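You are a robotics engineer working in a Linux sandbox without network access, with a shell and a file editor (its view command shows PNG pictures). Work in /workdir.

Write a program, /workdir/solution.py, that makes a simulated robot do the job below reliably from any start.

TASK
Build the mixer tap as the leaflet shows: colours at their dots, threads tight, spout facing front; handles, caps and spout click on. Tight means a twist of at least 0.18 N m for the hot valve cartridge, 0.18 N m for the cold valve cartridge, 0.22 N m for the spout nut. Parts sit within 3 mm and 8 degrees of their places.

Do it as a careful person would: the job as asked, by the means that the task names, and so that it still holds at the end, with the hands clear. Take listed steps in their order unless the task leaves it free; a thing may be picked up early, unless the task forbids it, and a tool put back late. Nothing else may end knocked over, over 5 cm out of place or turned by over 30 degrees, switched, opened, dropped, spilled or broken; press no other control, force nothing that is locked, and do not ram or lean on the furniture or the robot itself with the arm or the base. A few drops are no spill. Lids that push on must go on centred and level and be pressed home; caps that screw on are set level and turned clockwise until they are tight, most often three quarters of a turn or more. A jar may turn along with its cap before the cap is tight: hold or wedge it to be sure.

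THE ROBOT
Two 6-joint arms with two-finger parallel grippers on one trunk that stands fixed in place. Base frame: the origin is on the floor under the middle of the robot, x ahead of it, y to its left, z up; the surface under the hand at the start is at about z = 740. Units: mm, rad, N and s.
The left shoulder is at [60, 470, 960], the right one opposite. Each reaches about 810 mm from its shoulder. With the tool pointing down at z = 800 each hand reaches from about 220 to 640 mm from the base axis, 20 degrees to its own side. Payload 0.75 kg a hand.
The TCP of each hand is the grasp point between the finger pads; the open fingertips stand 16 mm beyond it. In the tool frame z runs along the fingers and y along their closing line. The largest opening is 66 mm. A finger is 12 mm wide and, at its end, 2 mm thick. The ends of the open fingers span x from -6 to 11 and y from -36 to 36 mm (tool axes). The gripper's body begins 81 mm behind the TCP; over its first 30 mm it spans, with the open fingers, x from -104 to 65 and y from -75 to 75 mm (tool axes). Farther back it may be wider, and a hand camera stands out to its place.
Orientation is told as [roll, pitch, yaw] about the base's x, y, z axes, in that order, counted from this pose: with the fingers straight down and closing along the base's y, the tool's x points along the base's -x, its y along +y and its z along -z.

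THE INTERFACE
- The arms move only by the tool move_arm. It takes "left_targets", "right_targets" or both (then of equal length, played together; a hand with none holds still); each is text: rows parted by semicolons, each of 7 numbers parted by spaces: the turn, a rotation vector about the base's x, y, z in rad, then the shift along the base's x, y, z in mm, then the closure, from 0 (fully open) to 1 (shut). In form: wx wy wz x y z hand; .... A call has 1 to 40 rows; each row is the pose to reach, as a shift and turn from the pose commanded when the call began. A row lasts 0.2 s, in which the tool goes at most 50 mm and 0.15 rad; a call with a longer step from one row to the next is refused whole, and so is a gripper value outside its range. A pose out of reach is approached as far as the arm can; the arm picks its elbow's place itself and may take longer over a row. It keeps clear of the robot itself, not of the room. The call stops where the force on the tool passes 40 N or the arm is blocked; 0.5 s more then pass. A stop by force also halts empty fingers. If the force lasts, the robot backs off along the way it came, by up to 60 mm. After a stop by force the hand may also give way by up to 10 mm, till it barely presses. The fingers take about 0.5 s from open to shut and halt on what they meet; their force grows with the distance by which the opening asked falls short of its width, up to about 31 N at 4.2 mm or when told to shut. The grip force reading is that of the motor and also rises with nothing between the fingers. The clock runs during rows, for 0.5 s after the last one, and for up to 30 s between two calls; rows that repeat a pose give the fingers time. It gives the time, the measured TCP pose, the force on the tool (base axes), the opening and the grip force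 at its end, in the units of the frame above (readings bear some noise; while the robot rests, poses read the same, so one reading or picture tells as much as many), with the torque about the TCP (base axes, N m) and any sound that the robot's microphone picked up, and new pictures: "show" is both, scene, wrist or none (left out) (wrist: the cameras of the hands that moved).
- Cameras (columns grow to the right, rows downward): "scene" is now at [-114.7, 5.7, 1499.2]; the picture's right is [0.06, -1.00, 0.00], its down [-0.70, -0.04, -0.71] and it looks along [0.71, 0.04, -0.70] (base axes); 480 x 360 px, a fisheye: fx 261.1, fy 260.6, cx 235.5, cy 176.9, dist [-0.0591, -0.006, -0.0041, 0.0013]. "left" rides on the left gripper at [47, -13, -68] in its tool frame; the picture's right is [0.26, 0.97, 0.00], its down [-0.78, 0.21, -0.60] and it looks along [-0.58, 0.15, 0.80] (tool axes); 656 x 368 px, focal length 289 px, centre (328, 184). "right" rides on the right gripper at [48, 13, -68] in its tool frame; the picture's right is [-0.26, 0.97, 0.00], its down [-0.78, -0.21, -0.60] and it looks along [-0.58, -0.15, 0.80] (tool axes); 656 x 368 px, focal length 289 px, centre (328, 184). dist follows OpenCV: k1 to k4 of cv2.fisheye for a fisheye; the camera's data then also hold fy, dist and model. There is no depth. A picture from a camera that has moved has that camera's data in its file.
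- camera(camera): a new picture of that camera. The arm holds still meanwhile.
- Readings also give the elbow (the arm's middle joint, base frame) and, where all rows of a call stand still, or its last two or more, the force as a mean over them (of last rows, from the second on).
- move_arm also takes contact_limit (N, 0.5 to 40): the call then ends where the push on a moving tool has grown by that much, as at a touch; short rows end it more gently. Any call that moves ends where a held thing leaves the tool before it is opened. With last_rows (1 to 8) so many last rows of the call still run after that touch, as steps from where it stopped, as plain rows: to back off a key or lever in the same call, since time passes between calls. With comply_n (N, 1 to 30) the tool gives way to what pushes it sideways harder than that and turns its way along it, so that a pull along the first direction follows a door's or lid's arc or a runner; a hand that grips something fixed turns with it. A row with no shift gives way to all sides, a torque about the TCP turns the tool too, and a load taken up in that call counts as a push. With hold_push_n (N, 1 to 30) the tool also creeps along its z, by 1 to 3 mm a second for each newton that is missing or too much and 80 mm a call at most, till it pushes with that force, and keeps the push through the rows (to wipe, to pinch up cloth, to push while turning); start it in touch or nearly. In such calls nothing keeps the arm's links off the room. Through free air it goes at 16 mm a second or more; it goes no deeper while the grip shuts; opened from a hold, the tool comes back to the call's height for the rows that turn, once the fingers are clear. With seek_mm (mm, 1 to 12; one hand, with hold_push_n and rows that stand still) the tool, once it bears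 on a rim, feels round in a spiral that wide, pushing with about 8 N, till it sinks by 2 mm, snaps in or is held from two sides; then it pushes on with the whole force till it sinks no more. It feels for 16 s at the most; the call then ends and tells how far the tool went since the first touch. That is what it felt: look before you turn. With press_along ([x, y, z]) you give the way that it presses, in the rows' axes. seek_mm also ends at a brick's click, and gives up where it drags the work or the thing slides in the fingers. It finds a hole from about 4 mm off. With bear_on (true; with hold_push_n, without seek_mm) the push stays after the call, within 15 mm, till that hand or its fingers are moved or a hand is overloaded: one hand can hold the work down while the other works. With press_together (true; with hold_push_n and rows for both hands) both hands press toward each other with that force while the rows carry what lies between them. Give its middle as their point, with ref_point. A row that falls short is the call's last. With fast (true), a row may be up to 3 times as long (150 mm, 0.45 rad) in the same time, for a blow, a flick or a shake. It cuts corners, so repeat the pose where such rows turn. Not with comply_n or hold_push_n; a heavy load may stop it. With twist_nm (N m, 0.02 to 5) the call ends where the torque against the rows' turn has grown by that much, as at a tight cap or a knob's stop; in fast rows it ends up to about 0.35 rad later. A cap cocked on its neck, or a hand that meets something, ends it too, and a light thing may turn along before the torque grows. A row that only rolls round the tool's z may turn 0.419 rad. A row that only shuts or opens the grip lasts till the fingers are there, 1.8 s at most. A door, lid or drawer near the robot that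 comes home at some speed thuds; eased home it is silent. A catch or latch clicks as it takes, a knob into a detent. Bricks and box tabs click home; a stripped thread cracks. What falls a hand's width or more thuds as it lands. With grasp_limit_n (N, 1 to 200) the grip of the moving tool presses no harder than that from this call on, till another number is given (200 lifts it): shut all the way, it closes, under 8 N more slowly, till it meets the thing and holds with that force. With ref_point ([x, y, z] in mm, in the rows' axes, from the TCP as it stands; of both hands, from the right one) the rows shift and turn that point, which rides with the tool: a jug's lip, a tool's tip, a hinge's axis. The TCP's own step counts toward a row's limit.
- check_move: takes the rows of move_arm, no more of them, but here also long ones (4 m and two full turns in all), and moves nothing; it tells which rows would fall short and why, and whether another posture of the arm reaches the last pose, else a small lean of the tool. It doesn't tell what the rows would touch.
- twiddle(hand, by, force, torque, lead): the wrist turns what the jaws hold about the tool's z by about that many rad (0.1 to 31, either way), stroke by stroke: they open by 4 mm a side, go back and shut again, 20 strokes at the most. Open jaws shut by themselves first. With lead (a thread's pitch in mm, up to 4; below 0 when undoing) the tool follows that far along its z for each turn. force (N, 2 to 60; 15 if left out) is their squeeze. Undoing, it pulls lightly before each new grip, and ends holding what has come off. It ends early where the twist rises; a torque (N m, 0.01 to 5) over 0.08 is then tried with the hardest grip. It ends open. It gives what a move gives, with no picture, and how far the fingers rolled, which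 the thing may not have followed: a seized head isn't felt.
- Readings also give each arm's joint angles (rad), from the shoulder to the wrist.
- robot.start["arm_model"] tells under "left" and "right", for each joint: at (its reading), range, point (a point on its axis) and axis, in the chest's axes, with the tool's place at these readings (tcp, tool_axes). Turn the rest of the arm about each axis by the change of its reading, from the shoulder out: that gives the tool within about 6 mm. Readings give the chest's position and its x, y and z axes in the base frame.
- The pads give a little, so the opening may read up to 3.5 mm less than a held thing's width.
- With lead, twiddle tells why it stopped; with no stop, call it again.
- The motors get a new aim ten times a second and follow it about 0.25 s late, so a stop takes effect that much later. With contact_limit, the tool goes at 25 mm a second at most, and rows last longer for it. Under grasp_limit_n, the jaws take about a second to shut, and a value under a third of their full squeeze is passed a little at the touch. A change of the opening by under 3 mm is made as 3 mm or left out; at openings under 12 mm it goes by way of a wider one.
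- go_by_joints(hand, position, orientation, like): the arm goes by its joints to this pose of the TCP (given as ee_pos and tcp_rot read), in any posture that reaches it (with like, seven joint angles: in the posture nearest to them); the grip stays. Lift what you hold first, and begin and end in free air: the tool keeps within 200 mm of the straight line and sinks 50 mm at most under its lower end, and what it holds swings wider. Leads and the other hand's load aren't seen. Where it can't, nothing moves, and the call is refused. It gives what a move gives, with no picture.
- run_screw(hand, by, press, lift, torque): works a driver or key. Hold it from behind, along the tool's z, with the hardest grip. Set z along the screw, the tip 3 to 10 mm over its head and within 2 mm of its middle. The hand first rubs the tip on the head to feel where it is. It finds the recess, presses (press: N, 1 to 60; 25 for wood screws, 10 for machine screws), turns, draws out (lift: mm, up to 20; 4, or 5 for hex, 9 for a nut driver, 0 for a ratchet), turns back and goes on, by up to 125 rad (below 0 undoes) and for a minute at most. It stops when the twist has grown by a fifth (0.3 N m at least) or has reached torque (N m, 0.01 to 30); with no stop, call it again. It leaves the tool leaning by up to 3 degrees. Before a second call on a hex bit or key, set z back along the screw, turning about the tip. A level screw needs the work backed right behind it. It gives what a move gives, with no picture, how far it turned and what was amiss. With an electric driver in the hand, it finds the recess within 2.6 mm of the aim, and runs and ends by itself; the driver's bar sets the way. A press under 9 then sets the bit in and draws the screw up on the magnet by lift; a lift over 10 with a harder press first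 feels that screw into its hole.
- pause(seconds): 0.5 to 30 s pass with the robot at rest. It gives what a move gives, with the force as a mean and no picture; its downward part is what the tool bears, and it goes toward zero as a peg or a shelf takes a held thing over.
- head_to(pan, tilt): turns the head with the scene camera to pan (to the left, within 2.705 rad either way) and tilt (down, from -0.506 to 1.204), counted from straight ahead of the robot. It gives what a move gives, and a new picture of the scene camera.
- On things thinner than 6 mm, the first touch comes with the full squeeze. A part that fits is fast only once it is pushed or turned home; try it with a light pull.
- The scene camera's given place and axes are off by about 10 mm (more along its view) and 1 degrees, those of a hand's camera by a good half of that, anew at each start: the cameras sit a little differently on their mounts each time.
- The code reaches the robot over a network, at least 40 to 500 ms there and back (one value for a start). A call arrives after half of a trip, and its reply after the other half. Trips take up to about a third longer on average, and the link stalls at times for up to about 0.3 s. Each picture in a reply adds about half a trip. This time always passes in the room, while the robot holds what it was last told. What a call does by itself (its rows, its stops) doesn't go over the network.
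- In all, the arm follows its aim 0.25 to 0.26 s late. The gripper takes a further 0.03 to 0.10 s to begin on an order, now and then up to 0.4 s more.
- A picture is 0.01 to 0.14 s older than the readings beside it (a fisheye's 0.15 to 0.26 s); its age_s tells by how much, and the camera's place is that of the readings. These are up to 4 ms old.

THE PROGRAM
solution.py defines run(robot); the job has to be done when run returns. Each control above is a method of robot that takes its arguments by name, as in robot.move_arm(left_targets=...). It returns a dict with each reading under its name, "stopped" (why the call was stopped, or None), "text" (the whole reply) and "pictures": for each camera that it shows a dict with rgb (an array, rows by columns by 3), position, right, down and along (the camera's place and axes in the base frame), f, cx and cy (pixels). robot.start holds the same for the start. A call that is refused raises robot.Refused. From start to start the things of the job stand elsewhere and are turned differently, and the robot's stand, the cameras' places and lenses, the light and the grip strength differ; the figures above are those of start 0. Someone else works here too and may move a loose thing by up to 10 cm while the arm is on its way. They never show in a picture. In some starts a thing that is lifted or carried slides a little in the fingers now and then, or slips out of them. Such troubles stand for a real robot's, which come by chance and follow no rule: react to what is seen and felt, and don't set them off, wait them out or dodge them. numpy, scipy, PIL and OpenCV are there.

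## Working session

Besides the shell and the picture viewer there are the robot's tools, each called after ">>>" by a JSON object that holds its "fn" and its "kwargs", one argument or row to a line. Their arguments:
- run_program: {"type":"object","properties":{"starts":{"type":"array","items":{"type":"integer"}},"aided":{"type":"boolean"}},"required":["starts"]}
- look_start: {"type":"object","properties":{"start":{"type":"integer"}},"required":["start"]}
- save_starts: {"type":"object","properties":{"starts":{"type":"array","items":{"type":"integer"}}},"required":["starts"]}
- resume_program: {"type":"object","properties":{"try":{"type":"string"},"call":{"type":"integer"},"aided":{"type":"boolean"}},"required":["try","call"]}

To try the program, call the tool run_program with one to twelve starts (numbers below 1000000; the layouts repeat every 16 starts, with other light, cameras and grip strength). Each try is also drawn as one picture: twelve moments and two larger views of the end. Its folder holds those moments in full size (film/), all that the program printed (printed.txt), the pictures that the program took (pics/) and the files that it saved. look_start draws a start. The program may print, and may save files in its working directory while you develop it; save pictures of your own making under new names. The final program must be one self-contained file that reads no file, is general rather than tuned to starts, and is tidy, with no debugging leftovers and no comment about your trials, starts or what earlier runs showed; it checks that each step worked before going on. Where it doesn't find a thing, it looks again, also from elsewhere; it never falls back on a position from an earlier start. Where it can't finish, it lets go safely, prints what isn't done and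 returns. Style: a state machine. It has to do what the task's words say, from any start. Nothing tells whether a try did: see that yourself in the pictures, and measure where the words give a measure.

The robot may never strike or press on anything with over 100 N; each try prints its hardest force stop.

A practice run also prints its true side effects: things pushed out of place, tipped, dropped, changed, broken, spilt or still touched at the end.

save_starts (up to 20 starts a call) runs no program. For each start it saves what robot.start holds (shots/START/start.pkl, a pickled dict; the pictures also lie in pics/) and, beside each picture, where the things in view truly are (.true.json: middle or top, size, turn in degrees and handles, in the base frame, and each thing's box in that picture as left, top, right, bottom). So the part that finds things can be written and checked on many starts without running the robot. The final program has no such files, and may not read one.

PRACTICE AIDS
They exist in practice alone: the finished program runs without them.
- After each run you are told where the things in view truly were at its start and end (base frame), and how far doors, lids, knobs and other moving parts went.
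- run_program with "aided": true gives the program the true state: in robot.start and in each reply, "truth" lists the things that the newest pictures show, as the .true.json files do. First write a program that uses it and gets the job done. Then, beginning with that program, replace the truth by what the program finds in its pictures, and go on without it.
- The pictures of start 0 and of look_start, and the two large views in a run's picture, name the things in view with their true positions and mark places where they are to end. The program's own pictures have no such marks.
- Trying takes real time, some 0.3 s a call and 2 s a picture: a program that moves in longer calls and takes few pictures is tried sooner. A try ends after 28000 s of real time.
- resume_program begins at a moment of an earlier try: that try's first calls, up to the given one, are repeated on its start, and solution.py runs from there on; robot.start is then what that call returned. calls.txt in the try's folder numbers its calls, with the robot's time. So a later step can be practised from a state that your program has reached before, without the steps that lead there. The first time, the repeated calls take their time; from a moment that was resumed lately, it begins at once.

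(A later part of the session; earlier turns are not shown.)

```bash
cd /workdir; cat src/70_job.py
```

```text
# ---------------------------------------------------------------- the job

# Heights of a part's foot: where it is clear of the tap, where it must be in line, where it rests, where it is home.
Step = namedtuple('Step', 'name y clear entry rest home')
SCREWED = {'red cartridge': .18, 'blue cartridge': .18, 'nut': .22}
RINGS = ('seal', 'gland ring')
CLICKED = ('handle', 'cap', 'spout')
THREAD_TURN = 18.7
ATTEMPTS = 15


def leaflet_steps(hot):
    ports = {'red': hot, 'blue': -hot}.items()
    return [*(Step('seal', y, 49.4, 49.4, 49.7, FLANGE_TOP) for _, y in ports),
            *(Step(colour + ' cartridge', y, 53.2, 49.4, 43.3, 38.3) for colour, y in ports),
            Step('gland ring', 0, 60.2, 60.2, BOSS_TOP, BOSS_TOP),
            Step('nut', 0, 63.3, 63.3, 53.8, 47.8),
            *(Step('shroud', y, 99.6, 63.5, 41.5, 41.5) for _, y in ports),
            *(Step(colour + ' handle', y, 99.6, 99.6, 87.5, 86) for colour, y in ports),
            *(Step(colour + ' cap', y, 115.5, 115.5, 112, 110) for colour, y in ports),
            Step('spout', 0, 68.5, 68.5, 44.5, 43)]


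State = Enum('State', 'BEGIN SURVEY CHOOSE FETCH CARRY INSERT RELEASE LAY_DOWN SCREW NUDGE INSPECT RECOVER FINISH END')


class Job:
    """The state machine. Each state is a method that does its work and names the next state."""

    def __init__(self, robot):
        self.robot = robot
        self.arms = [Arm(robot, 'left'), Arm(robot, 'right')]
        self.bench = None
        self.steps = leaflet_steps(PORT)
        self.arm = self.move = self.held = self.gripped = self.origin = None
        self.start_step()

    def start_step(self):
        self.shunned, self.setbacks, self.fixes, self.misses, self.daring = [], 0, 0, 0, 0
        self.placed, self.turned, self.fast = None, 0.0, False

    def run(self, state=State.BEGIN):
        while state != State.END:
            try:
                state = getattr(self, state.name.lower())()
            except (Setback, self.robot.Refused) as setback:
                print(f'{state.name}: {setback}')
                self.setbacks += 1
                state = State.END if state == State.FINISH else State.FINISH if self.setbacks > 2 * ATTEMPTS else State.RECOVER

    # ------------------------------------------------------------ the states

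    def begin(self):
        for arm in self.arms:
            arm.anchor(arm.joints_for(park_pose(arm)))
        self.bench = Bench(*self.overview())
        self.steps = leaflet_steps(self.bench.hot)
        for arm in self.arms:
            self.calibrate(arm)
        self.scout(self.bench.named('stand')[0].middle, 0)
        return State.SURVEY

    def survey(self):
        """Finds the parts that are missing: the head camera gives clues, and the hand cameras follow them up."""
        self.use(None)
        bench = self.bench
        clues = bench.clues(*self.overview())
        for swing in np.array([0, 45, -45]) * DEG:
            for spot in sorted(clues, key=lambda spot: -spot[1]):
                if bench.missing() and all(norm((thing.middle - spot)[:2]) > 30 for thing in bench.loose()):
                    self.scout(spot, swing)
            if not swing:
                clues += [apply(bench.body.place, [x, y, 0]) for x in (-90, 90) for y in (-130, 0, 130)]
        if not [thing for thing in bench.loose() if thing.name == self.step.name]:
            raise Setback(f'the {self.step.name} was not found')
        return State.CHOOSE

    def choose(self):
        """Plans the next move: of a part that the growing tap would shut in, or else of the step's own part."""
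        self.move = self.rescue()
        parts = [thing for thing in self.bench.loose() if thing.name == self.step.name]
        parts = [part for part in parts if norm((part.middle - self.seat(0)[:3, 3])[:2]) < 30] or parts
        if not self.move.arm and not parts:
            return State.SURVEY
        if not self.move.arm:
            self.move = self.best_move(parts, self.step, direct=parts[0].on_table or parts[0].name not in RINGS)
        if not self.move.arm:
            for thing in self.bench.loose():
                if thing.on_table and any(norm(thing.middle - part.middle) < 100 for part in parts):
                    self.bench.things.remove(thing)
            raise Setback(f'neither hand can get the {self.step.name} to its place')
        return State.FETCH

    def fetch(self):
        arm, part, pick = self.move.arm, self.move.thing, self.move.pick
        self.use(arm)
        arm.opening = self.planner(part).opening(pick, part)
        self.travel(self.approach(pick))
        view, believed, planned = arm.look(), part.place, self.planner(part).crowding(arm, pick, part)
        self.see_fixtures(view)
        if not self.see_part(view, part):
            if not self.fast:
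                self.bench.things.remove(part)
            raise Setback(f'the {part.name} is not where it was')
        shift = twist_of(part.place @ inv(believed), part.middle)
        pick = part.place @ inv(believed) @ pick
        if norm(shift[3:]) > 6 or norm(shift[:3]) > 12 * DEG or self.planner(part).crowding(arm, pick, part) > planned + 2.5:
            return State.CHOOSE
        arm.come(pick, apply(inv(pick), part.middle))
        arm.close(part.kind.grip)
        self.gripped, arm.snapped = Thing(part.name, inv(arm.tool) @ part.place), False
        self.gripped.place[1, 3] -= self.gripped.middle[1]
        self.held, self.origin, self.daring, self.misses = self.gripped, part.place, 0, 0
        self.bench.things.remove(part)
        if self.fast or part.name == 'spout' and upright(part.place):
            tilt = np.r_[np.cross(part.place[:3, 2], UP), 0, 0, 0]
            arm.draw(displacement(tilt, apply(part.place, 15 * UP)) @ arm.tool, self.tip, 32)
        self.placed, self.fast = None, False
        arm.glide(raised(arm.tool, 25))
        return State.CARRY if self.move.fits else State.LAY_DOWN

    def carry(self):
        self.travel(peering(self.arm, self.aim(self.step.clear + 22)))
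        view = self.arm.look()
        self.see_held(view)
        if not self.see_body(view):
            raise Setback("the tap's body was not seen")
        return State.INSERT

    def insert(self):
        arm, step = self.arm, self.step
        hover = step.entry + 2.5 + 2 * norm(self.move.put[:2, 2])
        if norm(turn_of(arm.tool @ inv(self.aim(0)))) > 10 * DEG:
            self.travel(self.aim(step.clear + 22))
        arm.come(self.aim(hover + 4), self.tip, 1)
        view = arm.look()
        self.see_held(view)
        self.see_body(view, reach=0)
        arm.sink(self.aim(hover + 3), self.tip)
        arm.settle(self.aim(hover), self.tip, .5)
        if arm.sink(self.aim(step.rest), self.tip) > max(3.5, (step.entry - step.rest) / 2):
            raise Setback(f'the {step.name} does not go in')
        if step.name.endswith(CLICKED):
            arm.press(self.tip, 33)
            if not arm.snapped:
                raise Setback(f'the {step.name} does not click')
        return State.RELEASE

    def release(self):
        self.placed, self.turned, self.fast = self.move.thing, 0.0, self.step.name.endswith(CLICKED)
        self.let_go(self.seat(self.step.rest if self.step.name in SCREWED else self.step.home))
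        return State.INSPECT

    def lay_down(self):
        arm, target = self.arm, self.move.target
        self.travel(seated(self.held, raised(target, 50), self.move.put))
        self.see_held(arm.look())
        tool = seated(self.held, target, self.move.put)
        tool = raised(tool, max(0, TABLE + 1 - apply(tool, fingers(arm.width))[:, 2].min()))
        arm.come(raised(tool, 1), self.held.middle, 1.5)
        arm.sink(tool, self.held.middle)
        self.let_go(target)
        self.setbacks += 1
        if self.setbacks >= ATTEMPTS:
            return State.FINISH
        if self.move.thing.name in self.bench.dropped:
            self.bench.things.remove(self.move.thing)
            return State.SURVEY
        return State.CHOOSE

    def screw(self):
        part, step = self.placed, self.step
        _, arm, lean, turns = self.planner(part).stroke(part)
        if not arm:
            raise Setback(f'neither hand can turn the {part.name}')
        self.use(arm)
        arm.opening = part.kind.opening
        self.travel(self.approach(grasp(part.kind, part.place, turns[0], lean)))
        self.see_body(arm.look())
        firm = 0
        while firm < 3:
            if self.turned > 2 * THREAD_TURN:
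                raise Setback(f'the {part.name} does not get tight')
            start = grasp(part.kind, part.place, turns[0], lean)
            point = apply(inv(start), part.middle)
            arm.come(raised(start, 1), point, 1.2)
            arm.close(part.kind.grip)
            low, last = arm.miss(start, point)[2], 0
            for last in range(2, len(turns), 2):
                self.turned += 2 * NOTCH
                part.place = self.seat(np.interp(self.turned, [0, THREAD_TURN], [step.rest, step.home]))
                tools = [raised(grasp(part.kind, part.place, turn, lean), low) for turn in turns[last - 1:last + 1]]
                arm.bear(tools, point, 3 if self.turned < 7 else 0, 1)
                firm += self.turned > .85 * THREAD_TURN and arm.twist > SCREWED[part.name] + .07
                if firm == 3:
                    break
            arm.set_fingers(part.kind.opening)
            if firm < 3:
                arm.follow([arm.joints_for(raised(grasp(part.kind, part.place, turn, lean), 8))
                            for turn in turns[last::-1]])
        part.place, self.fast = self.seat(step.home), True
        arm.glide(self.approach(arm.tool))
        return State.INSPECT

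    def nudge(self):
        """Centres a ring that hangs on its collar, by a light pinch that takes in the round seat under it."""
        ring, seat = self.placed, Thing(self.step.name, self.seat(self.step.home - 4))
        _, arm, _, tool, *_ = self.planner(ring).pinch(seat, ring.middle - seat.middle)
        if not arm:
            raise Setback(f'neither hand can centre the {ring.name}')
        self.use(arm)
        arm.opening = ring.kind.opening + 4
        self.travel(self.approach(tool))
        self.see_body(arm.look())
        arm.come(tool, apply(inv(tool), seat.middle))
        arm.set_fingers(0, grasp_limit_n=6)
        arm.set_fingers(ring.kind.opening + 4)
        ring.place = self.seat(self.step.home)
        arm.glide(self.approach(arm.tool))
        return State.INSPECT

    def inspect(self):
        """Checks that the part sits where it was put."""
        part = self.placed
        error = self.measure(part)
        if error is None and not self.fast:
            self.placed = None
            self.bench.things.remove(part)
            self.bench.dropped.add(part.name)
            raise Setback(f'the {part.name} is not on the tap')
        if error is not None:
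            aside, above, found = norm(error[3:5]), error[5], displacement(error, part.middle) @ part.place
            amiss = aside > 1.1 or above > 1.3 if part.name in RINGS else max(aside, abs(above)) > 3
            if (amiss or norm(error[:2]) > 6 * DEG) and not self.fast:
                part.place, self.fixes = found, self.fixes + 1
                if part.name in RINGS and aside < 6 and self.fixes % 3:
                    return State.NUDGE
                self.placed = None
                raise Setback(f'the {part.name} does not sit on the tap')
            if abs(error[2]) > 4 * DEG and self.fixes < 3:
                part.place, self.fixes = found, self.fixes + 1
                return State.CHOOSE
        if part.name in SCREWED and not self.fast:
            return State.SCREW
        part.fitted = True
        self.steps.pop(0)
        self.start_step()
        return State.CHOOSE if self.steps else State.FINISH

    def recover(self):
        """Gets the hand free, and takes up the step again."""
        arm = self.arm
        if not self.bench or not all(arm.calibrated for arm in self.arms):
            return State.BEGIN if self.setbacks < 3 else State.FINISH
        if self.move and self.move.arm:
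            self.shunned.append(self.move.put if self.held else self.move.pick)
        if self.held and (self.fast or arm.snapped and self.step.name.endswith(CLICKED)):
            self.release()
        if self.held and not arm.holds(self.held.kind.grip):
            self.bench.dropped.add(self.held.name)
            self.held = None
        if arm:
            if not self.held and arm.width > 1:
                arm.set_fingers(max(arm.opening, min(arm.width + 14, OPENING)))
            if arm.tool[2, 3] < TABLE + 200:
                arm.glide(raised(arm.tool if self.held else self.approach(arm.tool), 45))
            for each in self.arms if arm.adrift else ():
                each.anchor(each.q)
        if self.held:
            self.misses += 1
            if self.move.fits and self.misses < 4:
                return State.CARRY
            self.move = self.move._replace(put=self.move.pick, target=self.origin, fits=False)
            return State.LAY_DOWN
        return State.FINISH if self.setbacks >= ATTEMPTS else State.INSPECT if self.placed else State.SURVEY

    def finish(self):
        for step in self.steps:
            print(f'Not done: the {step.name}')
        if self.held:
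            self.arm.glide(seated(self.held, self.origin, self.move.pick))
            self.let_go(self.origin)
        self.use(None)
        return State.END

    # ------------------------------------------------------------ planning

    def best_move(self, parts, step, direct=True):
        """The cheapest move of one of some parts. Where there is none, the hand may come nearer to things."""
        for spacing, self.daring in (10, 0), (4, 0), (4, 2), (4, 4):
            move = cheapest([self.planner(part).move(part, self.seat(step.rest, step), self.bench.free_spots(part),
                                                     spacing, direct) for part in parts], Move())
            if move.arm and (spacing < 10 or move.cost < 6 + RELAY_COST * (not move.fits)):
                break
        return move

    def rescue(self):
        """A move that brings a part forward which would be hard to get at when its turn comes, if there is one."""
        for part in self.bench.loose():
            turn = max(index for index, step in enumerate(self.steps) if step.name == part.name)
            if part.handy or not turn:
                continue
            self.daring = 0
            now, later = self.planner(part), self.planner(part)
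            later.things = [thing for thing in now.things if thing.name not in [step.name for step in self.steps[:turn]]]
            later.things += [Thing(step.name, self.seat(step.home, step)) for step in self.steps[:turn]]
            cost = later.ease(part)
            part.handy = cost < RELAY_COST + 1
            if not part.handy and now.ease(part) + RELAY_COST <= cost:
                move = self.best_move([part], self.steps[turn], direct=False)
                if move.arm:
                    return move
        return Move()

    # ------------------------------------------------------------ moving

    @property
    def step(self):
        return self.steps[0]

    def seat(self, height, step=None):
        return self.bench.body.place @ pose([0, (step or self.step).y, height])

    @property
    def tip(self):
        """The point of the held part that has to find its way: its foot, or the hole in a shroud's top."""
        return apply(self.held.place, UP * (38 if self.held.name == 'shroud' else 0))

    def aim(self, height):
        """The tool pose that has the held part's foot at a height over its seat."""
        return seated(self.held, self.seat(height), self.move.put)

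    def planner(self, but=None):
        uncharted = [] if all(arm.calibrated for arm in self.arms) else [Thing('uncharted', pose([500, 0, TABLE]))]
        return Planner([thing for thing in self.bench.things if thing is not but] + uncharted,
                       self.arms, self.shunned, self.daring)

    def use(self, arm):
        """Lets one arm work, with the other one out of its way."""
        if self.arm and self.arm is not arm:
            self.travel(park_pose(self.arm))
        self.arm = arm

    def approach(self, tool):
        starts = [self.planner().approach(self.arm, tool, self.arm.opening, room) for room in (14, 9, 4)]
        return next((start for start in starts if start is not None), raised(tool, 40))

    def travel(self, goal):
        load = apply(self.held.place, self.held.kind.corners) if self.held else NO_LOAD
        self.arm.follow(self.planner().way(self.arm, goal, load))

    def let_go(self, place):
        part = self.move.thing
        self.arm.relax()
        self.arm.set_fingers(part.kind.opening)
        part.place, self.held = place, None
        self.bench.things.append(part)
        self.arm.glide(self.approach(self.arm.tool))

    # ------------------------------------------------------------ looking

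    def overview(self):
        return plan_view(self.robot.head_to(pan=0, tilt=.9)['pictures']['scene'])

    def visit(self, arms, target, distance, swing):
        """Takes a picture of a place from about that distance."""
        for farther in 1, 1.15, 1.3, 1.5:
            choices = {arm: self.planner().vantage(arm, target, distance * farther, swing) for arm in arms}
            arm = min(arms, key=lambda arm: choices[arm].cost - 1.5 * (arm is self.arm))
            if choices[arm].tool is not None:
                self.use(arm)
                arm.opening = OPENING
                self.travel(choices[arm].tool)
                return arm.look()
        raise Setback('no hand can look at a place')

    def calibrate(self, arm):
        """Learns the camera's colours, its mount and the arm's errors from views of the tap's body."""
        body, fingers_seen = self.bench.body, False
        for swing in np.array([0, 35, -35, 15, -15]) * DEG:
            view = self.visit([arm], body.middle, 330, swing)
            arm.gain = arm.gain * table_gain(view.rgb[self.bench.bare(view, arm.camera)])
            fingers_seen = fingers_seen or arm.find_own_fingers(arm.look())
            if fingers_seen and self.see_body(arm.look(), reach=70, turns=np.arange(-9, 10, 3) * DEG):
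                break
        else:
            raise Setback(f'the {arm.side} camera did not find its fingers and the body')
        arm.calibrated = True
        for swing in np.array([45, -45]) * DEG:
            self.see_body(self.visit([arm], body.middle, 250, swing), reach=20)

    def scout(self, spot, swing):
        view = self.visit(self.arms, spot, 190 if self.bench.dropped else 230, swing)
        self.see_fixtures(view)
        self.bench.discover(view, self.arm.camera)

    def masked(self, view, but):
        """The view without the pixels in which other things, or what is held, may hide a thing."""
        view, camera = copy.copy(view), self.arm.camera
        others = [thing for thing in self.bench.things if thing is not but and
                  (but is self.bench.body or norm(apply(camera, thing.middle)) < norm(apply(camera, but.middle)))]
        shells = [shape for thing in others if thing is not self.bench.body for shape in thing.shells()]
        view.hidden = view.hidden | view.cover(shells, camera, 3)
        if self.held:
            view.hidden |= view.cover(self.held.shells(), self.arm.eye, 5)
        return view

    def see_body(self, view, **search):
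        body = self.bench.body
        return self.arm.sight(self.masked(view, body), body.shapes(self.arm.camera), body.middle, **search) is not None

    def see_fixtures(self, view):
        self.see_body(view)
        for thing in self.bench.things:
            if thing.name in ('block', 'stand', 'spout') and view.shows(apply(self.arm.camera, thing.middle)):
                self.see_part(view, thing)

    def see_part(self, view, part):
        """Finds a thing near its believed place and corrects that. Tells whether it was found."""
        shift = self.arm.sight(self.masked(view, part), part.shapes(self.arm.camera), part.middle, leeway(part, 5), 24,
                               .4 if part.name in self.bench.dropped else .5, spins=spins(part))
        if shift is not None:
            part.place = shift @ part.place
        return shift is not None

    def measure(self, part):
        """The twist that takes a part on the tap from its believed place to its true one, or None if it is not seen."""
        spin = np.r_[UP * (part.kind.symmetry != ROUND) * 10 * DEG, 0, 0, 0]
        expected = spread([2, 2, .01], 2) + np.outer(spin, spin)
        weights, twists = [], []
        for swing in np.array([50, -50, 0, 90, -90]) * DEG:
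            view = self.visit([self.arm] if self.arm else self.arms, part.middle, 170, swing)
            camera = self.arm.camera if self.see_body(view) else None
            if camera is not None:
                match = locate(self.masked(view, part), part.shapes(camera, True), camera, part.middle, expected, 12,
                               spins=spins(part))
                if match.share > .6 and match.count > 15:
                    weights.append(inv(uncertainty(match, camera, part.middle, part.kind.extent) + spread(0, .2)))
                    twists.append(weights[-1] @ match.twist)
            if len(weights) == 2:
                return np.linalg.solve(sum(weights), sum(twists))
        return None

    def see_held(self, view):
        """Corrects the held part's place in the hand."""
        part, eye = self.gripped, self.arm.eye
        if not self.arm.holds(part.kind.grip):
            raise Setback(f'the {part.name} has left the fingers')
        spin = np.r_[part.place[:3, 2] * (part.kind.symmetry != ROUND) * 8 * DEG, 0, 0, 0]
        tall = part.name == 'spout'
        expected = spread([.4, 3 if tall else 1.5, .4], [1.2, .4, 1.2]) + np.outer(spin, spin)
        shapes = moved(part.shapes(eye, True), np.diag([1, part.kind.grip.squash, 1, 1]))
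        swings = [np.array([0, angle * DEG, 0, 0, 0, 0]) for angle in (-12, -8, -5, -2.5, 2.5, 5, 8, 12) if tall]
        match = locate(view, shapes, eye, part.middle, 9 * expected, 30, spins=spins(part) + swings, enough=.7 if tall else .85)
        if match.share > .55:
            noise = uncertainty(match, eye, part.middle, part.kind.extent)
            if match.twist @ np.linalg.solve(expected + noise, match.twist) > 12:
                expected = 20 * expected
            twist = expected @ np.linalg.solve(expected + noise, match.twist)
            self.held = Thing(part.name, displacement(twist, part.middle) @ part.place)


def park_pose(arm):
    return pose([170, 690 * arm.sign, 1080], attitude(1.1 * arm.sign, 0))


def run(robot):
    Job(robot).run()
```

```bash
cd /workdir; cat dev/b.sh dev/main.py dev/debug.py dev/core.py dev/sh.py dev/lo.sh dev/ed.py; ls runs/050_start32 | head -30
```

```text
#!/bin/bash
# usage: b.sh [run n] ; extra python in dev/extra.py
cd /workdir; if [ -n "$1" ]; then echo "RESUME = ('$1', $2)" > /tmp/res.py; else echo "RESUME = None" > /tmp/res.py; fi
touch dev/extra.py; dev/build.sh dev/debug.py /tmp/res.py dev/main.py dev/extra.py
def hl(T):
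    z = T[:3, 2]; h = bearing(np.cross(T[:3, 1], UP)); return f'h{h / DEG:.0f} l{np.arcsin(z @ [np.cos(h), np.sin(h), 0]) / DEG:.0f}'
def clock(): return next((e['d']['clock'] for e in LOG[::-1] if 'clock' in e['d']), 0)
T0 = time.time(); CAP = [2400]; JOB = [None]; STOP = [None]; VERB = [0]
def wrap_state(name):
    f = getattr(Job, name)
    def g(self):
        JOB[0] = self
        if 'rescue' not in self.__dict__ and name in ('choose', 'fetch', 'carry', 'insert', 'screw', 'inspect', 'recover', 'survey'):
            for a in self.arms: a.reply = {k: v for k, v in a.reply.items() if k != 'pictures'}
            if not os.path.exists(f'state{SPY[0].n:04d}.pkl'): save_state((self, name))
        if name != 'finish' and time.time() - T0 > CAP[0]: say('REAL TIME CAP'); return State.END
        if STOP[0] and STOP[0](self, name): return State.FINISH if name != 'finish' else f(self)
        print(f'[{SPY[0].n}] t={clock():.0f} {name.upper()}', self.steps[0].name if self.steps else '')
        t = time.process_time(); r = f(self)
        if name == 'choose' and self.move and self.move.arm:
            m = self.move; print(f'    plan {m.arm.side} {m.cost:.1f} at {m.thing.middle.round()} pick {hl(m.pick)} put {hl(m.put)} to {m.target[:3, 3].round()} cpu {time.process_time() - t:.1f}')
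        if name == 'inspect' and SPY[0].truth: print('    truth', [(t['name'], t['centre'], t['tilt'], t['yaw']) for t in SPY[0].truth if self.move.thing.name.split()[-1] in t['name']])
        return r
    setattr(Job, name, g)
_measure = Job.measure
def measure(self, part):
    e = _measure(self, part); print('    measured', part.name, e if e is None else (np.round(e[:3] / DEG, 1), np.round(e[3:], 1))); return e
Job.measure = measure
for _s in State:
    if _s != State.END: wrap_state(_s.name.lower())
def wrap_arm(name):
    f = getattr(Arm, name)
    def g(self, *a, **k):
        r = f(self, *a, **k); job = JOB[0]; txt = ''
        if name == 'press': txt = str(self.snapped)
        if name in ('come', 'sink', 'settle'): txt = f'miss {self.miss(a[0], a[1]).round(1)} a{norm(turn_of(self.tool @ inv(a[0]))) / DEG:.1f}'
        if name == 'bear': txt = f'F{a[2]}'
        if job.held and job.move.fits: P = inv(job.seat(0)) @ self.tool @ job.held.place; txt = (txt if name in ('bear', 'press') else '') + f' foot {P[:3, 3].round(1)} tilt {np.arccos(P[2, 2]) / DEG:.1f}'
        if sys._getframe(1).f_code.co_name == 'screw' and not VERB[0]:
            if name == 'come': print(f'\n  [{SPY[0].n}] stroke z{self.miss(a[0], a[1])[2]:.1f}', end=' ')
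            if name == 'bear': m = self.miss(a[0][-1], a[1]); print(f'{self.twist * 100:.0f}' + (f'(xy{norm(m[:2]):.1f})' if norm(m[:2]) > 1.5 else '') + (f'(z{m[2]:.1f})' if abs(m[2]) > 1.2 else ''), end=' ')
        elif name == 'close': print(f'  [{SPY[0].n}] close w', self.width)
        elif name != 'settle' or sys._getframe(1).f_code.co_name != 'come':
            print(f'  [{SPY[0].n}] {name}', txt, *(('lag', np.round((self.command - self.q) * 1e3).astype(int).tolist(), 'F', self.force.round().astype(int).tolist(), 'w', self.width) if VERB[0] else ()))
        return r
    setattr(Arm, name, g)
for _n in 'come', 'settle', 'sink', 'press', 'bear', 'close': wrap_arm(_n)
def main(r):
    if RESUME:
        job, state = load_state(*RESUME); job.robot = r; r.n = RESUME[1]
        for a in job.arms: a.robot = r
        state = State[state.upper()]
    else: job, state = Job(r), State.BEGIN
    try: job.run(state)
    finally: say('left', [s.name for s in job.steps], 'clock', round(clock()))
# ---- dev layer
import pickle, os, time, sys, base64, zlib
np.set_printoptions(precision=2, suppress=True, linewidth=200)
LOG = []; KEEP = True
say = print; OUT = []
def print(*a, end='\n'):
    with open('out.txt', 'a') as f: say(*a, end=end, file=f)
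SHOTS = []; FITS = []
class Spy:
    def __init__(s, robot, n=0):
        s.__dict__.update(r=robot, start=robot.start, n=n, truth={}, Refused=robot.Refused)
    def __getattr__(s, name):
        if name.startswith('__'): raise AttributeError(name)
        def call(**kw):
            d = getattr(s.r, name)(**kw); s.n += 1
            LOG.append(dict(n=s.n, name=name, kw=kw, d={**d, 'text': d['text'][:300] if name != 'camera' else '', 'pictures': {c: {**p, 'rgb': cv2.imencode('.png', p['rgb'])[1] if KEEP else None} for c, p in (d.get('pictures') or {}).items()}}))
            for l in d['text'].split('\n'):
                if l and not l.startswith(('left_', 'right_', 'chest', 'head pan', 'truth', 'clock', 'picture', 'taken', 'left joints', 'right joints', 'stops so far')): print(f'  [{s.n}] ~~', l[:300])
            if d.get('truth'): s.truth = d['truth']
            return d
        return call
    def __reduce__(s): return (int, (s.n,))
def overlay(view, shapes, frame, label, scale=2):
    im = cv2.resize((255 * (view.rgb.clip(0, 255) / 255) ** .8).astype(np.uint8), None, fx=scale, fy=scale, interpolation=cv2.INTER_CUBIC)
    e = outline(view, shapes, frame, view.hidden) if shapes else None
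    if e is not None:
        off, g = find_edges(view, e, 2)
        for p, o, gg in zip(e.pixels, off, g):
            cv2.circle(im, tuple(np.round(((p + .5) * scale - .5) * 8).astype(int).tolist()), 8, (0, 255, 0) if abs(o) < 1.2 and gg > 3 else (255, 0, 255), -1, cv2.LINE_AA, 3)
    im = np.ascontiguousarray(im[::-1, ::-1]); cv2.putText(im, label, (4, 20), 0, .7, (255, 255, 0), 2)
    return im
SPY = [None]
def snap(view, shapes, frame, label):
    n = SPY[0].n if SPY[0] else 0; k = sum(s == n for s in SHOTS); SHOTS.append(n)
    cv2.imwrite(f'o{n:04d}_{k}.jpg', overlay(view, shapes, frame, f'{n} {label}')[..., ::-1], [1, 88])
_locate = locate
QUIET = [0]
def locate(view, shapes, frame, pivot, covariance, *a, **k):
    m = _locate(view, shapes, frame, pivot, covariance, *a, **k)
    if QUIET[0]: return m
    fr = sys._getframe(1); fr = fr.f_back if fr.f_code.co_name == 'sight' else fr
    if fr.f_code.co_name in ('see_part', 'see_held', 'measure'):
        part = fr.f_locals['part']; arm = fr.f_locals['self'].arm
        FITS.append(dict(n=SPY[0].n, side=arm.side, gain=arm.gain, name=part.name, ctx=fr.f_code.co_name, share=m.share, hidden=zlib.compress(np.packbits(view.hidden).tobytes()), focal=view.focal, centre=view.centre,
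                         prior=frame @ part.place, fit=frame @ displacement(m.twist, pivot) @ part.place, frame=frame, width=arm.width))
    txt = f'{m.share:.2f} {m.count:.0f} r{np.round(m.twist[:3] / DEG, 1)} t{np.round(m.twist[3:], 1)}'
    if VERBOSE: print(f'  [{SPY[0].n}] fit', sys._getframe(2 if sys._getframe(1).f_code.co_name == 'sight' else 1).f_code.co_name, txt)
    snap(view, shapes, frame @ displacement(m.twist, pivot), txt)
    return m
_discover = Bench.discover
def discover(self, view, camera, *a, **k):
    QUIET[0] = 1; before = list(self.things); t = time.process_time()
    try: _discover(self, view, camera, *a, **k)
    finally: QUIET[0] = 0
    new = [t for t in self.things if t not in before]
    print(f'  [{SPY[0].n}] found', [(t.name, t.middle.round().tolist()) for t in new], round(time.process_time() - t, 1))
DISC = []
if 'core' not in __name__: Bench.discover = discover
VERBOSE = True
def dump():
    pickle.dump(LOG, open('log.pkl', 'wb')); pickle.dump(FITS, open('fits.pkl', 'wb'))
def save_state(state):
    pickle.dump(state, open(f'state{SPY[0].n:04d}.pkl', 'wb'))
def truth(name):
    return [(t['centre'], t['yaw'], t['tilt']) for t in SPY[0].truth if name in t['name']]
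def register():
    import types
    m = types.ModuleType(__name__); m.__dict__.update(globals()); sys.modules[__name__] = m
class Loader(pickle.Unpickler):
    def find_class(s, m, n):
        return globals()[n] if n in globals() and not m.startswith(('numpy', 'builtins', 'scipy')) else super().find_class(m, n)
def load_state(run, n):
    job, state = Loader(open(f'/workdir/runs/{run}/state{n:04d}.pkl', 'rb')).load()
    return job, state
Kind.__reduce__ = lambda k: (kind_named, ([n for n in KINDS if KINDS[n] is k][0],))
def kind_named(n): return KINDS[n]
def run(robot):
    register(); r = SPY[0] = Spy(robot); t = time.time()
    try: main(r)
    finally: dump(); say('real', round(time.time() - t), 'cpu', round(time.process_time()), 'calls', r.n)
import glob,pickle,sys,os,json
exec(''.join(open(f).read() for f in sorted(glob.glob('/workdir/src/[0-9]*.py'))))
exec(open('/workdir/dev/debug.py').read()); locate=_locate;Bench.discover=_discover; print=say
from scipy.spatial import cKDTree
def sheet(ims,cols=3,s=1.,out='/workdir/pics/m.png'):
    ims=[cv2.resize(np.ascontiguousarray(i),None,fx=s,fy=s,interpolation=cv2.INTER_AREA if s<1 else cv2.INTER_CUBIC) for i in ims]
    h=max(i.shape[0] for i in ims);w=max(i.shape[1] for i in ims);W=np.zeros((h*((len(ims)+cols-1)//cols),w*cols,3),np.uint8)
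    for k,i in enumerate(ims): W[k//cols*h:k//cols*h+i.shape[0],k%cols*w:k%cols*w+i.shape[1]]=i if i.ndim==3 else i[...,None]
    cv2.imwrite(out,W[...,::-1])
def crop(view,shapes,cam,centre,half,scale=3,label=''):
    im=overlay(view,shapes,cam,'',scale); p=view.project(apply(cam,centre)); x,y=((np.array([view.width,view.height])-p)*scale).astype(int); H=half*scale
    im=np.pad(im,((H,H),(H,H),(0,0))); x=np.clip(x,0,im.shape[1]-2*H); y=np.clip(y,0,im.shape[0]-2*H); im=np.ascontiguousarray(im[y:y+2*H,x:x+2*H]); cv2.putText(im,label,(3,14),0,.5,(255,255,0),1); return im
def bundle(par,free,views,cams,scene,reaches,cam_sd=(.15,.7),sd={},pivot=None):
    """views: list of View; cams: list of frames; scene(par,i)->shapes"""
    par=dict(par);p0=dict(par);n=len(free);tw=np.zeros((len(views),6));piv=np.array(pivot,float)
    for reach in reaches:
        N=n+6*len(views);Hs=np.zeros((N,N));g=np.zeros(N);stats=[]
        for i,v in enumerate(views):
            cam=cams[i]@displacement(tw[i],piv);S=scene(par,i);e=outline(v,S,cam,v.hidden)
            if e is None: continue
            off,sh=find_edges(v,e,reach);P=np.vstack([s.points for s in S]);idx=cKDTree(P).query(e.points)[1]
            seen=apply(cam,e.points);pull=(np.c_[e.normals,-(e.normals*seen[:,:2]).sum(1)/seen[:,2]]*v.focal/seen[:,2:])@cam[:3,:3]
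            J=np.zeros((len(off),N))
            for k,f in enumerate(free): J[:,k]=((np.vstack([s.points for s in scene({**par,f:par[f]+.01},i)])-P)[idx]*pull).sum(1)/.01
            J[:,n+6*i:n+6*i+6]=np.c_[np.cross(e.points-piv,pull),pull]
            w=e.weights*np.clip((sh-2)/5,0,1)/(1+(off/(.4*reach))**2)**2/.64;Hs+=J.T*w@J;g+=J.T@(w*off);stats.append(np.average((abs(off)<1.2)&(sh>3),weights=e.weights))
        pr=np.r_[[1/sd.get(f,3)**2 for f in free],np.tile(np.r_[[1/(cam_sd[0]*DEG)**2]*3,[1/cam_sd[1]**2]*3],len(views))]
        x=np.r_[[(par[f]-p0[f])*(f in sd) for f in free],tw.ravel()];st=np.linalg.solve(Hs+np.diag(pr),g-pr*x)
        for k,f in enumerate(free): par[f]+=st[k]
        tw+=st[n:].reshape(-1,6)
    C=np.sqrt(np.diag(inv(Hs+np.diag(pr))));print(' '.join(f'{f}={par[f]:.2f}({C[k]:.2f})' for k,f in enumerate(free)));print('share',np.array(stats));
    return par,[c@displacement(t,piv) for c,t in zip(cams,tw)]
def mkview(rgb,eye=None,width=66):
    v=View(rgb,FOCAL[0],[327.5,183.5])
    if eye is not None: v.hidden=v.cover(finger_shapes(width,60),eye,4)
    return v
FOCAL=[289.]
def states(run): return sorted(int(f[-8:-4]) for f in glob.glob(f'/workdir/runs/{run}/state*.pkl'))
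_L={}
def log(run):
    if run not in _L: _L[run]={e['n']:e for e in pickle.load(open(f'/workdir/runs/{run}/log.pkl','rb'))}
    return _L[run]
def view_at(run,n,arm):
    L=log(run); m=max(k for k in L if k<n and 'left_width' in L[k]['d']); arm.read(L[m]['d'])
    class R:
        def camera(s,camera):
            p=dict(L[n]['d']['pictures'][camera]); p['rgb']=cv2.imdecode(p['rgb'],1); return dict(pictures={camera:p})
    arm.robot=R(); return arm.look()
def hl(T):
    z = T[:3, 2]; h = bearing(np.cross(T[:3, 1], UP)); return f'h{h / DEG:.0f} l{np.arcsin(z @ [np.cos(h), np.sin(h), 0]) / DEG:.0f}'
def samples(name,*files):
    S=[s for f in files for s in pickle.load(open(f'/workdir/dev/{f}.pkl','rb')) if name in s['name']]
    for s in S:
        v=s['view']=View(s['rgb'],s['focal'],s['centre']); v.hidden=np.unpackbits(s['hidden']).reshape(v.height,v.width)>0
    return S
def bundle2(par,S,cams,scene,reaches,sd={},pivot=(0,0,10),fixed=()):
    par=dict(par);p0=dict(par);free=[f for f in par if f not in fixed];n=len(free);tw=np.zeros((len(S),6));piv=np.array(pivot,float)
    SD=dict(see_part=[.2,.2,8,2,2,.4],see_held=[1.5,1.5,8,1,1,1],inspect=[.3,.3,8,.5,.5,.4],measure=[.3,.3,8,.5,.5,.4])
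    for reach in reaches:
        N=n+6*len(S);Hs=np.zeros((N,N));g=np.zeros(N);stats=[]
        for i,s in enumerate(S):
            v=s['view'];cam=cams[i]@displacement(tw[i],piv);sh_=scene(par,s,cam);e=outline(v,sh_,cam,v.hidden)
            if e is None: stats.append(0);continue
            off,sh=find_edges(v,e,reach);P=np.vstack([x.points for x in sh_]);idx=cKDTree(P).query(e.points)[1]
            seen=apply(cam,e.points);pull=(np.c_[e.normals,-(e.normals*seen[:,:2]).sum(1)/seen[:,2]]*v.focal/seen[:,2:])@cam[:3,:3]
            J=np.zeros((len(off),N))
            for k,f in enumerate(free): J[:,k]=((np.vstack([x.points for x in scene({**par,f:par[f]+.01},s,cam)])-P)[idx]*pull).sum(1)/.01
            J[:,n+6*i:n+6*i+6]=np.c_[np.cross(e.points-piv,pull),pull]
            w=e.weights*np.clip((sh-2)/5,0,1)/(1+(off/(.4*reach))**2)**2/.64;Hs+=J.T*w@J;g+=J.T@(w*off);stats.append(np.average((abs(off)<1.2)&(sh>3),weights=e.weights))
        pr=np.r_[[1/sd.get(f,3)**2 for f in free],np.concatenate([1/(np.array(SD[s['ctx']])*[DEG,DEG,DEG,1,1,1])**2 for s in S])]
        x=np.r_[[(par[f]-p0[f])*(f in sd) for f in free],tw.ravel()];st=np.linalg.solve(Hs+np.diag(pr),g-pr*x)
        for k,f in enumerate(free): par[f]+=st[k]
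        tw+=st[n:].reshape(-1,6)
    C=np.sqrt(np.diag(inv(Hs+np.diag(pr))));say(' '.join(f'{f}={par[f]:.2f}({C[k]:.2f})' for k,f in enumerate(free)));say('share',np.array(stats));
    return par,[c@displacement(t,piv) for c,t in zip(cams,tw)],tw
def zoom(s,shapes,cam,centre,mm,px=260,label=''):
    v=s['view']; half=int(mm*v.focal/apply(cam,centre)[2]); k=max(2,int(np.ceil(px/2/half)))
    return cv2.resize(crop(v,shapes,cam,centre,half,k,''),(px,px),interpolation=cv2.INTER_AREA)

def fits(name,*runs):
    S=[]
    for run in [os.path.basename(r) for p in runs for r in sorted(glob.glob(f'/workdir/runs/{p}*'))]:
        if not os.path.exists(f'/workdir/runs/{run}/fits.pkl'): continue
        for s in pickle.load(open(f'/workdir/runs/{run}/fits.pkl','rb')):
            if name not in s['name']: continue
            rgb=cv2.imdecode(log(run)[s['n']]['d']['pictures'][s['side']]['rgb'],1); v=s['view']=View(rgb*s['gain'],s['focal'],s['centre'])
            v.hidden=np.unpackbits(np.frombuffer(zlib.decompress(s['hidden']),np.uint8)).reshape(v.height,v.width)>0; s['run']=run; S.append(s)
        _L.clear()
    return S
def replay(run,n):
    s=max(k for k in states(run) if k<n); job,st=load_state(run,s); job.__dict__.setdefault('daring',0); job.bench.__dict__.setdefault('dropped',set())
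    side=log(run)[n]['kw']['camera']; job.arm=[a for a in job.arms if a.side==side][0]; view=view_at(run,n,job.arm); job.see_body(view); return job,view
def true_parts(run,n,word): return [t for t in log(run)[n]['d']['truth'] if word in t['name']]
def true_offset(run,n,job):
    b=[t for k in log(run) if k<=n for t in log(run)[k]['d'].get('truth',[]) if 'body' in t['name']][-1]; return job.bench.body.place[:3,3]*[1,1,0]-np.array(b['centre'])*[1,1,0]
import sys,glob,cv2,numpy as np,argparse
a=argparse.ArgumentParser();a.add_argument('run');a.add_argument('ns',nargs='*');a.add_argument('-c',type=int,default=3);a.add_argument('-s',type=float,default=.5);a.add_argument('--crop');a.add_argument('--raw',action='store_true');a.add_argument('-g',type=float,default=1);a.add_argument('--last',type=int)
a=a.parse_args();d=glob.glob('/workdir/runs/'+(f'{int(a.run):03d}_*' if a.run.isdigit() else a.run))[0]
def want(n): return not a.ns or any((int(s.split('-')[0])<=n<=int(s.split('-')[-1])) if '_' not in s else False for s in a.ns)
ims=[]
if a.raw:
    import pickle
    for e in pickle.load(open(d+'/log.pkl','rb')):
        if want(e['n']):
            for c,p in (e['d'].get('pictures') or {}).items():
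                if p['rgb'].ndim<3: p['rgb']=cv2.imdecode(p['rgb'],1)
                im=p['rgb'][...,::-1] if c=='scene' else p['rgb'][::-1,::-1,::-1]
                ims.append((f"{e['n']}",cv2.resize(np.ascontiguousarray(im),None,fx=2,fy=2,interpolation=cv2.INTER_CUBIC)))
else:
    for f in sorted(glob.glob(d+'/o*.jpg')):
        k=f.split('/')[-1][1:-4]
        if want(int(k.split('_')[0])) or k.lstrip('0') in a.ns: ims.append((k if a.crop else '',cv2.imread(f)))
if a.last: ims=ims[-a.last:]
x0,y0,x1,y1=map(int,a.crop.split(',')) if a.crop else (0,0,9999,9999)
out=[]
for k,i in ims:
    i=cv2.resize((255*(i[y0:y1,x0:x1]/255)**a.g).astype(np.uint8),None,fx=a.s,fy=a.s,interpolation=cv2.INTER_AREA if a.s<1 else cv2.INTER_CUBIC);cv2.putText(i,k,(3,14),0,.5,(0,255,255),1);out.append(i)
h=max(i.shape[0] for i in out);w=max(i.shape[1] for i in out);W=np.zeros((h*((len(out)+a.c-1)//a.c),w*a.c,3),np.uint8)
for k,i in enumerate(out): W[k//a.c*h:k//a.c*h+i.shape[0],k%a.c*w:k%a.c*w+i.shape[1]]=i
cv2.imwrite('/workdir/pics/m.png',W);print(len(out),W.shape)
#!/bin/bash
# lo.sh run from to
awk -v a=$2 -v b=${3:-99999} '{ if (match($0,/\[[0-9]+\]/) && RSTART<4) n=substr($0,RSTART+1,RLENGTH-2)+0; if (n>=a && n<=b) print }' /workdir/runs/$1/out.txt | grep -av "^Not done" | sed 's/  */ /g' | cut -c1-${W:-210}
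def sub(f,a,b):
    f=f if '/' in f else __import__('glob').glob(f'/workdir/src/{f}*')[0]
    s=open(f).read(); assert s.count(a)==1,(f,s.count(a),a); open(f,'w').write(s.replace(a,b))
def put(f,start,end,new):
    """replace from the text `start` up to (not including) `end`"""
    f=f if '/' in f else __import__('glob').glob(f'/workdir/src/{f}*')[0]
    s=open(f).read(); assert s.count(start)==1,(f,s.count(start),start); i=s.index(start); j=s.index(end,i+1) if end else len(s)
    open(f,'w').write(s[:i]+new+s[j:])
calls.txt
film
film.png
fits.pkl
log.pkl
o0003_0.jpg
o0003_1.jpg
o0003_2.jpg
o0007_0.jpg
o0009_0.jpg
o0011_0.jpg
o0016_0.jpg
o0018_0.jpg
o0020_0.jpg
o0022_0.jpg
o0022_1.jpg
o0022_2.jpg
o0026_0.jpg
o0026_1.jpg
o0028_0.jpg
o0028_1.jpg
o0030_0.jpg
o0032_0.jpg
o0032_1.jpg
o0034_0.jpg
o0036_0.jpg
o0038_0.jpg
o0038_1.jpg
o0038_2.jpg
o0040_0.jpg
```

```bash
cd /workdir; W=170 dev/lo.sh 050_start32 255 345
```

```text
 [266] stroke z0.3 27 32 31 [272] t=582 INSPECT red cartridge
 [274] fit see_body 0.99 336 r[ 0. -0. 0.] t[ 0.1 -0.2 0. ]
 [274] fit measure 0.97 57 r[-0.1 0.3 0. ] t[-0.5 -0.4 0.2]
 [276] fit see_body 1.00 388 r[ 0.1 0. -0. ] t[-0.1 0.1 0.2]
 [276] fit measure 0.98 57 r[ 0.2 0.2 -0. ] t[-0.1 0.5 -0. ]
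 measured red cartridge (array([0.1, 0.3, 0. ]), array([-0.1, -0. , -1. ]))
 truth [('hot valve cartridge', [490.0, 176.0, 809.0], 0, -39.0), ('cold valve cartridge', [414.0, 149.0, 757.0], 74, 141.0)]
[276] t=588 CHOOSE blue cartridge
 plan left 4.3 at [423. 145. 753.] pick h-29 l-7 put h1 l80 to [509. 17. 783.] cpu 1.0
[276] t=588 FETCH blue cartridge
 [278] fit see_body 1.00 226 r[ 0. 0. -0.] t[ 0. 0.3 -0.7]
 [278] fit see_part 0.85 91 r[ -5.9 -10.4 -0.4] t[ 1.4 -0.4 0.2]
 [281] come miss [-0.2 -0.9 -0.9] a0.2
 [282] close w 25.5
[283] t=602 CARRY blue cartridge
 [284] ~~ stopped in row 6 (left hand): the held thing left the tool; the commanded pose is now the measured one
CARRY: the left arm was stopped: stopped in row 6 (left hand): the held thing left the tool; the commanded pose is now the measured one
[284] t=604 RECOVER blue cartridge
[287] t=609 SURVEY blue cartridge
 [291] fit see_body 1.00 178 r[ 0.1 -0.1 0. ] t[ 0.2 0.5 -0.2]
 [291] fit see_part 0.57 65 r[ 0. -0. 0.4] t[-0.4 0.1 0.2]
 [291] found [] 0.0
 [293] fit see_body 1.00 251 r[ 0. -0.1 -0. ] t[-0.3 -0. -0. ]
 [293] found [] 0.0
 [295] fit see_body 1.00 229 r[0.1 0. 0. ] t[ 0.2 0.4 -0.8]
 [295] found [] 1.3
 [297] fit see_body 0.99 140 r[ 0. -0.1 0.1] t[-0.2 0.5 -0.5]
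 [297] fit see_part 0.90 47 r[ 0. -0. 1.] t[-0.3 1.4 -0. ]
 [297] found [] 0.0
 [299] fit see_body 0.98 236 r[ 0.1 0.1 -0.1] t[ 0.1 -0.3 -0.6]
 [299] found [] 1.6
 [301] fit see_body 0.98 281 r[ 0.1 -0.1 0. ] t[0.2 0.7 0.1]
 [301] found [] 0.7
 [303] fit see_body 0.96 192 r[ 0. -0. -0.] t[ 0.7 -0.4 -0.2]
 [303] fit see_part 1.00 35 r[-0. -0. 1.1] t[ 0.5 -4.2 0.1]
 [303] fit see_part 0.85 42 r[-0.2 0.1 0.3] t[ 1.9 -10.9 1. ]
 [303] found [] 0.0
 [305] fit see_body 1.00 274 r[0.1 0.1 0. ] t[-0.1 -0.1 -0.5]
 [305] found [] 0.8
 [307] fit see_body 1.00 107 r[-0. -0.2 0.1] t[0.8 0.3 0.2]
 [307] fit see_part 0.96 44 r[0. 0. 0.9] t[-0.4 1.7 -0.1]
 [307] fit see_part 0.80 51 r[-0. -0.4 0.1] t[ 0.7 -0.7 -0.2]
 [307] found [] 0.0
 [309] fit see_body 1.00 229 r[-0. 0.2 -0. ] t[-0.8 -0.1 -1. ]
 [309] found [] 0.7
SURVEY: the blue cartridge was not found
[309] t=656 RECOVER blue cartridge
[311] t=661 SURVEY blue cartridge
 [315] fit see_body 1.00 181 r[ 0.1 -0.1 0.1] t[ 0.3 0.6 -0.4]
 [315] fit see_part 0.56 64 r[ 0. -0. -0.] t[-0.1 -0. 0.2]
 [315] found [] 0.0
 [317] fit see_body 1.00 255 r[-0. -0.1 -0. ] t[-0.2 -0.2 -0.1]
 [317] found [] 0.0
 [319] fit see_body 0.99 230 r[0.1 0. 0. ] t[ 0.1 0.5 -0.8]
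 [319] found [] 1.3
 [321] fit see_body 1.00 143 r[ 0. -0. 0.1] t[-0.3 0.4 -0.6]
 [321] fit see_part 0.94 48 r[ 0. -0. -1.9] t[-0.1 2.3 -0.1]
 [321] found [] 0.0
 [323] fit see_body 0.98 235 r[ 0.1 0. -0.1] t[-0. -0.3 -0.3]
 [323] found [] 1.4
 [325] fit see_body 0.99 283 r[ 0.1 -0. 0. ] t[0. 0.7 0.1]
 [325] found [] 0.6
 [327] fit see_body 0.96 188 r[ 0. 0. -0.1] t[ 0.3 -0.3 -0.1]
 [327] fit see_part 0.97 33 r[-0. -0. 1.] t[ 0.4 -3.9 0.1]
 [327] fit see_part 0.93 44 r[-0.2 0.1 -1. ] t[-0.7 -0.7 0.3]
 [327] found [] 0.0
 [329] fit see_body 1.00 274 r[0.1 0.1 0. ] t[-0.1 0. -0.7]
 [329] found [] 0.6
 [331] fit see_body 0.99 110 r[ 0. -0.1 0.1] t[ 0.3 0.6 -0. ]
 [331] fit see_part 0.98 46 r[ 0. 0. -0.] t[-0.6 1.3 -0.1]
 [331] fit see_part 0.83 50 r[-0.1 -0.2 0.2] t[ 0.7 0.5 -0.2]
 [331] found [] 0.0
 [333] fit see_body 1.00 233 r[-0. 0.1 -0. ] t[-0.3 -0.2 -0.9]
 [333] found [] 0.7
SURVEY: the blue cartridge was not found
[333] t=708 RECOVER blue cartridge
[335] t=713 SURVEY blue cartridge
 [339] fit see_body 1.00 178 r[ 0.1 -0.1 0. ] t[ 0.3 0.4 -0.2]
 [339] fit see_part 0.55 65 r[ 0. -0. -0.] t[-0.1 -0. 0.2]
 [339] found [] 0.0
 [341] fit see_body 0.99 250 r[ 0. -0.1 -0. ] t[-0.3 -0.1 0. ]
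 [341] found [] 0.0
 [343] fit see_body 1.00 233 r[ 0.1 -0. 0. ] t[ 0.2 0.4 -0.6]
 [343] found [] 1.3
 [345] fit see_body 1.00 140 r[ 0. -0.1 0. ] t[-0.2 0.3 -0.5]
 [345] fit see_part 0.87 48 r[ 0. -0. -0.9] t[ 0.4 2.6 -0.2]
 [345] found [] 0.0
```

```bash
cd /workdir; W=170 dev/lo.sh 050_start35 20 175 | grep -av "fit \|sink\|settle\|come"
```

```text
 [22] found [] 1.0
[22] t=51 SURVEY seal
 [26] found [('red cap', [648.0, 216.0, 745.0])] 2.5
 [28] found [('nut', [384.0, 141.0, 753.0]), ('gland ring', [436.0, 279.0, 744.0]), ('seal', [411.0, 33.0, 744.0])] 0.5
 [30] found [('seal', [306.0, 177.0, 744.0])] 0.5
 [32] found [('red handle', [641.0, 145.0, 759.0]), ('blue cartridge', [602.0, 16.0, 753.0])] 1.9
 [34] found [('shroud', [330.0, -3.0, 766.0])] 0.6
 [37] found [('blue cap', [546.0, -172.0, 745.0])] 0.7
 [39] found [('shroud', [444.0, -190.0, 766.0])] 0.2
 [41] found [('blue handle', [305.0, -275.0, 759.0])] 0.7
 [44] found [] 0.7
 [46] found [] 0.7
 [48] found [] 0.0
 [51] found [] 0.0
 [53] found [] 0.0
 [56] found [] 0.7
 [58] found [] 0.0
 [60] found [] 0.0
 [63] found [] 0.0
 [65] found [] 0.0
[65] t=190 CHOOSE seal
 plan left 0.4 at [411. 33. 744.] pick h-50 l10 put h-40 l10 to [507. 118. 790.] cpu 12.6
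[65] t=190 FETCH seal
 [73] close w 14.6
[74] t=231 CARRY seal
[76] t=234 INSERT seal
[88] t=248 RELEASE seal
[91] t=253 INSPECT seal
 measured seal (array([ 0.1, -0.1, -0. ]), array([ 0.1, -0. , -0.5]))
 truth [('valve seal', [490.0, 126.0, 790.0], 0, 32.0)]
[95] t=260 CHOOSE seal
 plan left 1.6 at [306. 177. 744.] pick h-50 l-30 put h140 l-30 to [508. -34. 790.] cpu 0.9
[95] t=260 FETCH seal
 [102] close w 14.2
[103] t=275 CARRY seal
[105] t=282 INSERT seal
[113] t=292 RELEASE seal
[116] t=297 INSPECT seal
 measured seal (array([-0.4, -0.2, -0. ]), array([-0. , 0.3, -0.4]))
 truth [('valve seal', [490.0, -26.0, 790.0], 0, 5.0), ('valve seal', [490.0, 126.0, 790.0], 0, 32.0)]
[120] t=307 CHOOSE red cartridge
[120] t=307 SURVEY red cartridge
 [125] found [] 0.7
 [127] found [] 0.6
 [129] found [] 0.6
 [131] found [] 0.0
 [133] found [] 0.0
 [136] found [] 0.0
 [138] found [] 0.0
 [141] found [] 0.8
 [143] found [] 0.0
 [145] found [] 0.0
 [147] found [] 0.0
 [150] found [] 0.0
 [152] found [] 0.0
SURVEY: the red cartridge was not found
[152] t=404 RECOVER red cartridge
[154] t=408 SURVEY red cartridge
 [158] found [] 0.6
 [160] found [] 0.6
 [162] found [] 0.6
 [164] found [] 0.0
 [166] found [] 0.0
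 [169] found [] 0.0
 [171] found [] 0.0
 [174] found [] 0.6
```

```bash
cd /workdir; python dev/sh.py 050_start32 278 291 293 295 299 301 305 309 --raw -c 3 -s .42; cp pics/m.png pics/m1.png; python dev/sh.py 050_start35 26 28 30 32 34 37 44 46 48 --raw -c 3 -s .42; grep -a -i "cartridge" runs/050_start35/printed.txt | head; ls runs/050_start35 | grep -v "^o\|state"
```

```text
8 (927, 1653, 3)
9 (927, 1653, 3)
left ['red cartridge', 'blue cartridge', 'gland ring', 'nut', 'shroud', 'shroud', 'red handle', 'blue handle', 'red cap', 'blue cap', 'spout'] clock 1761
calls.txt
film
film.png
fits.pkl
log.pkl
pics
printed.txt
solution.py
```

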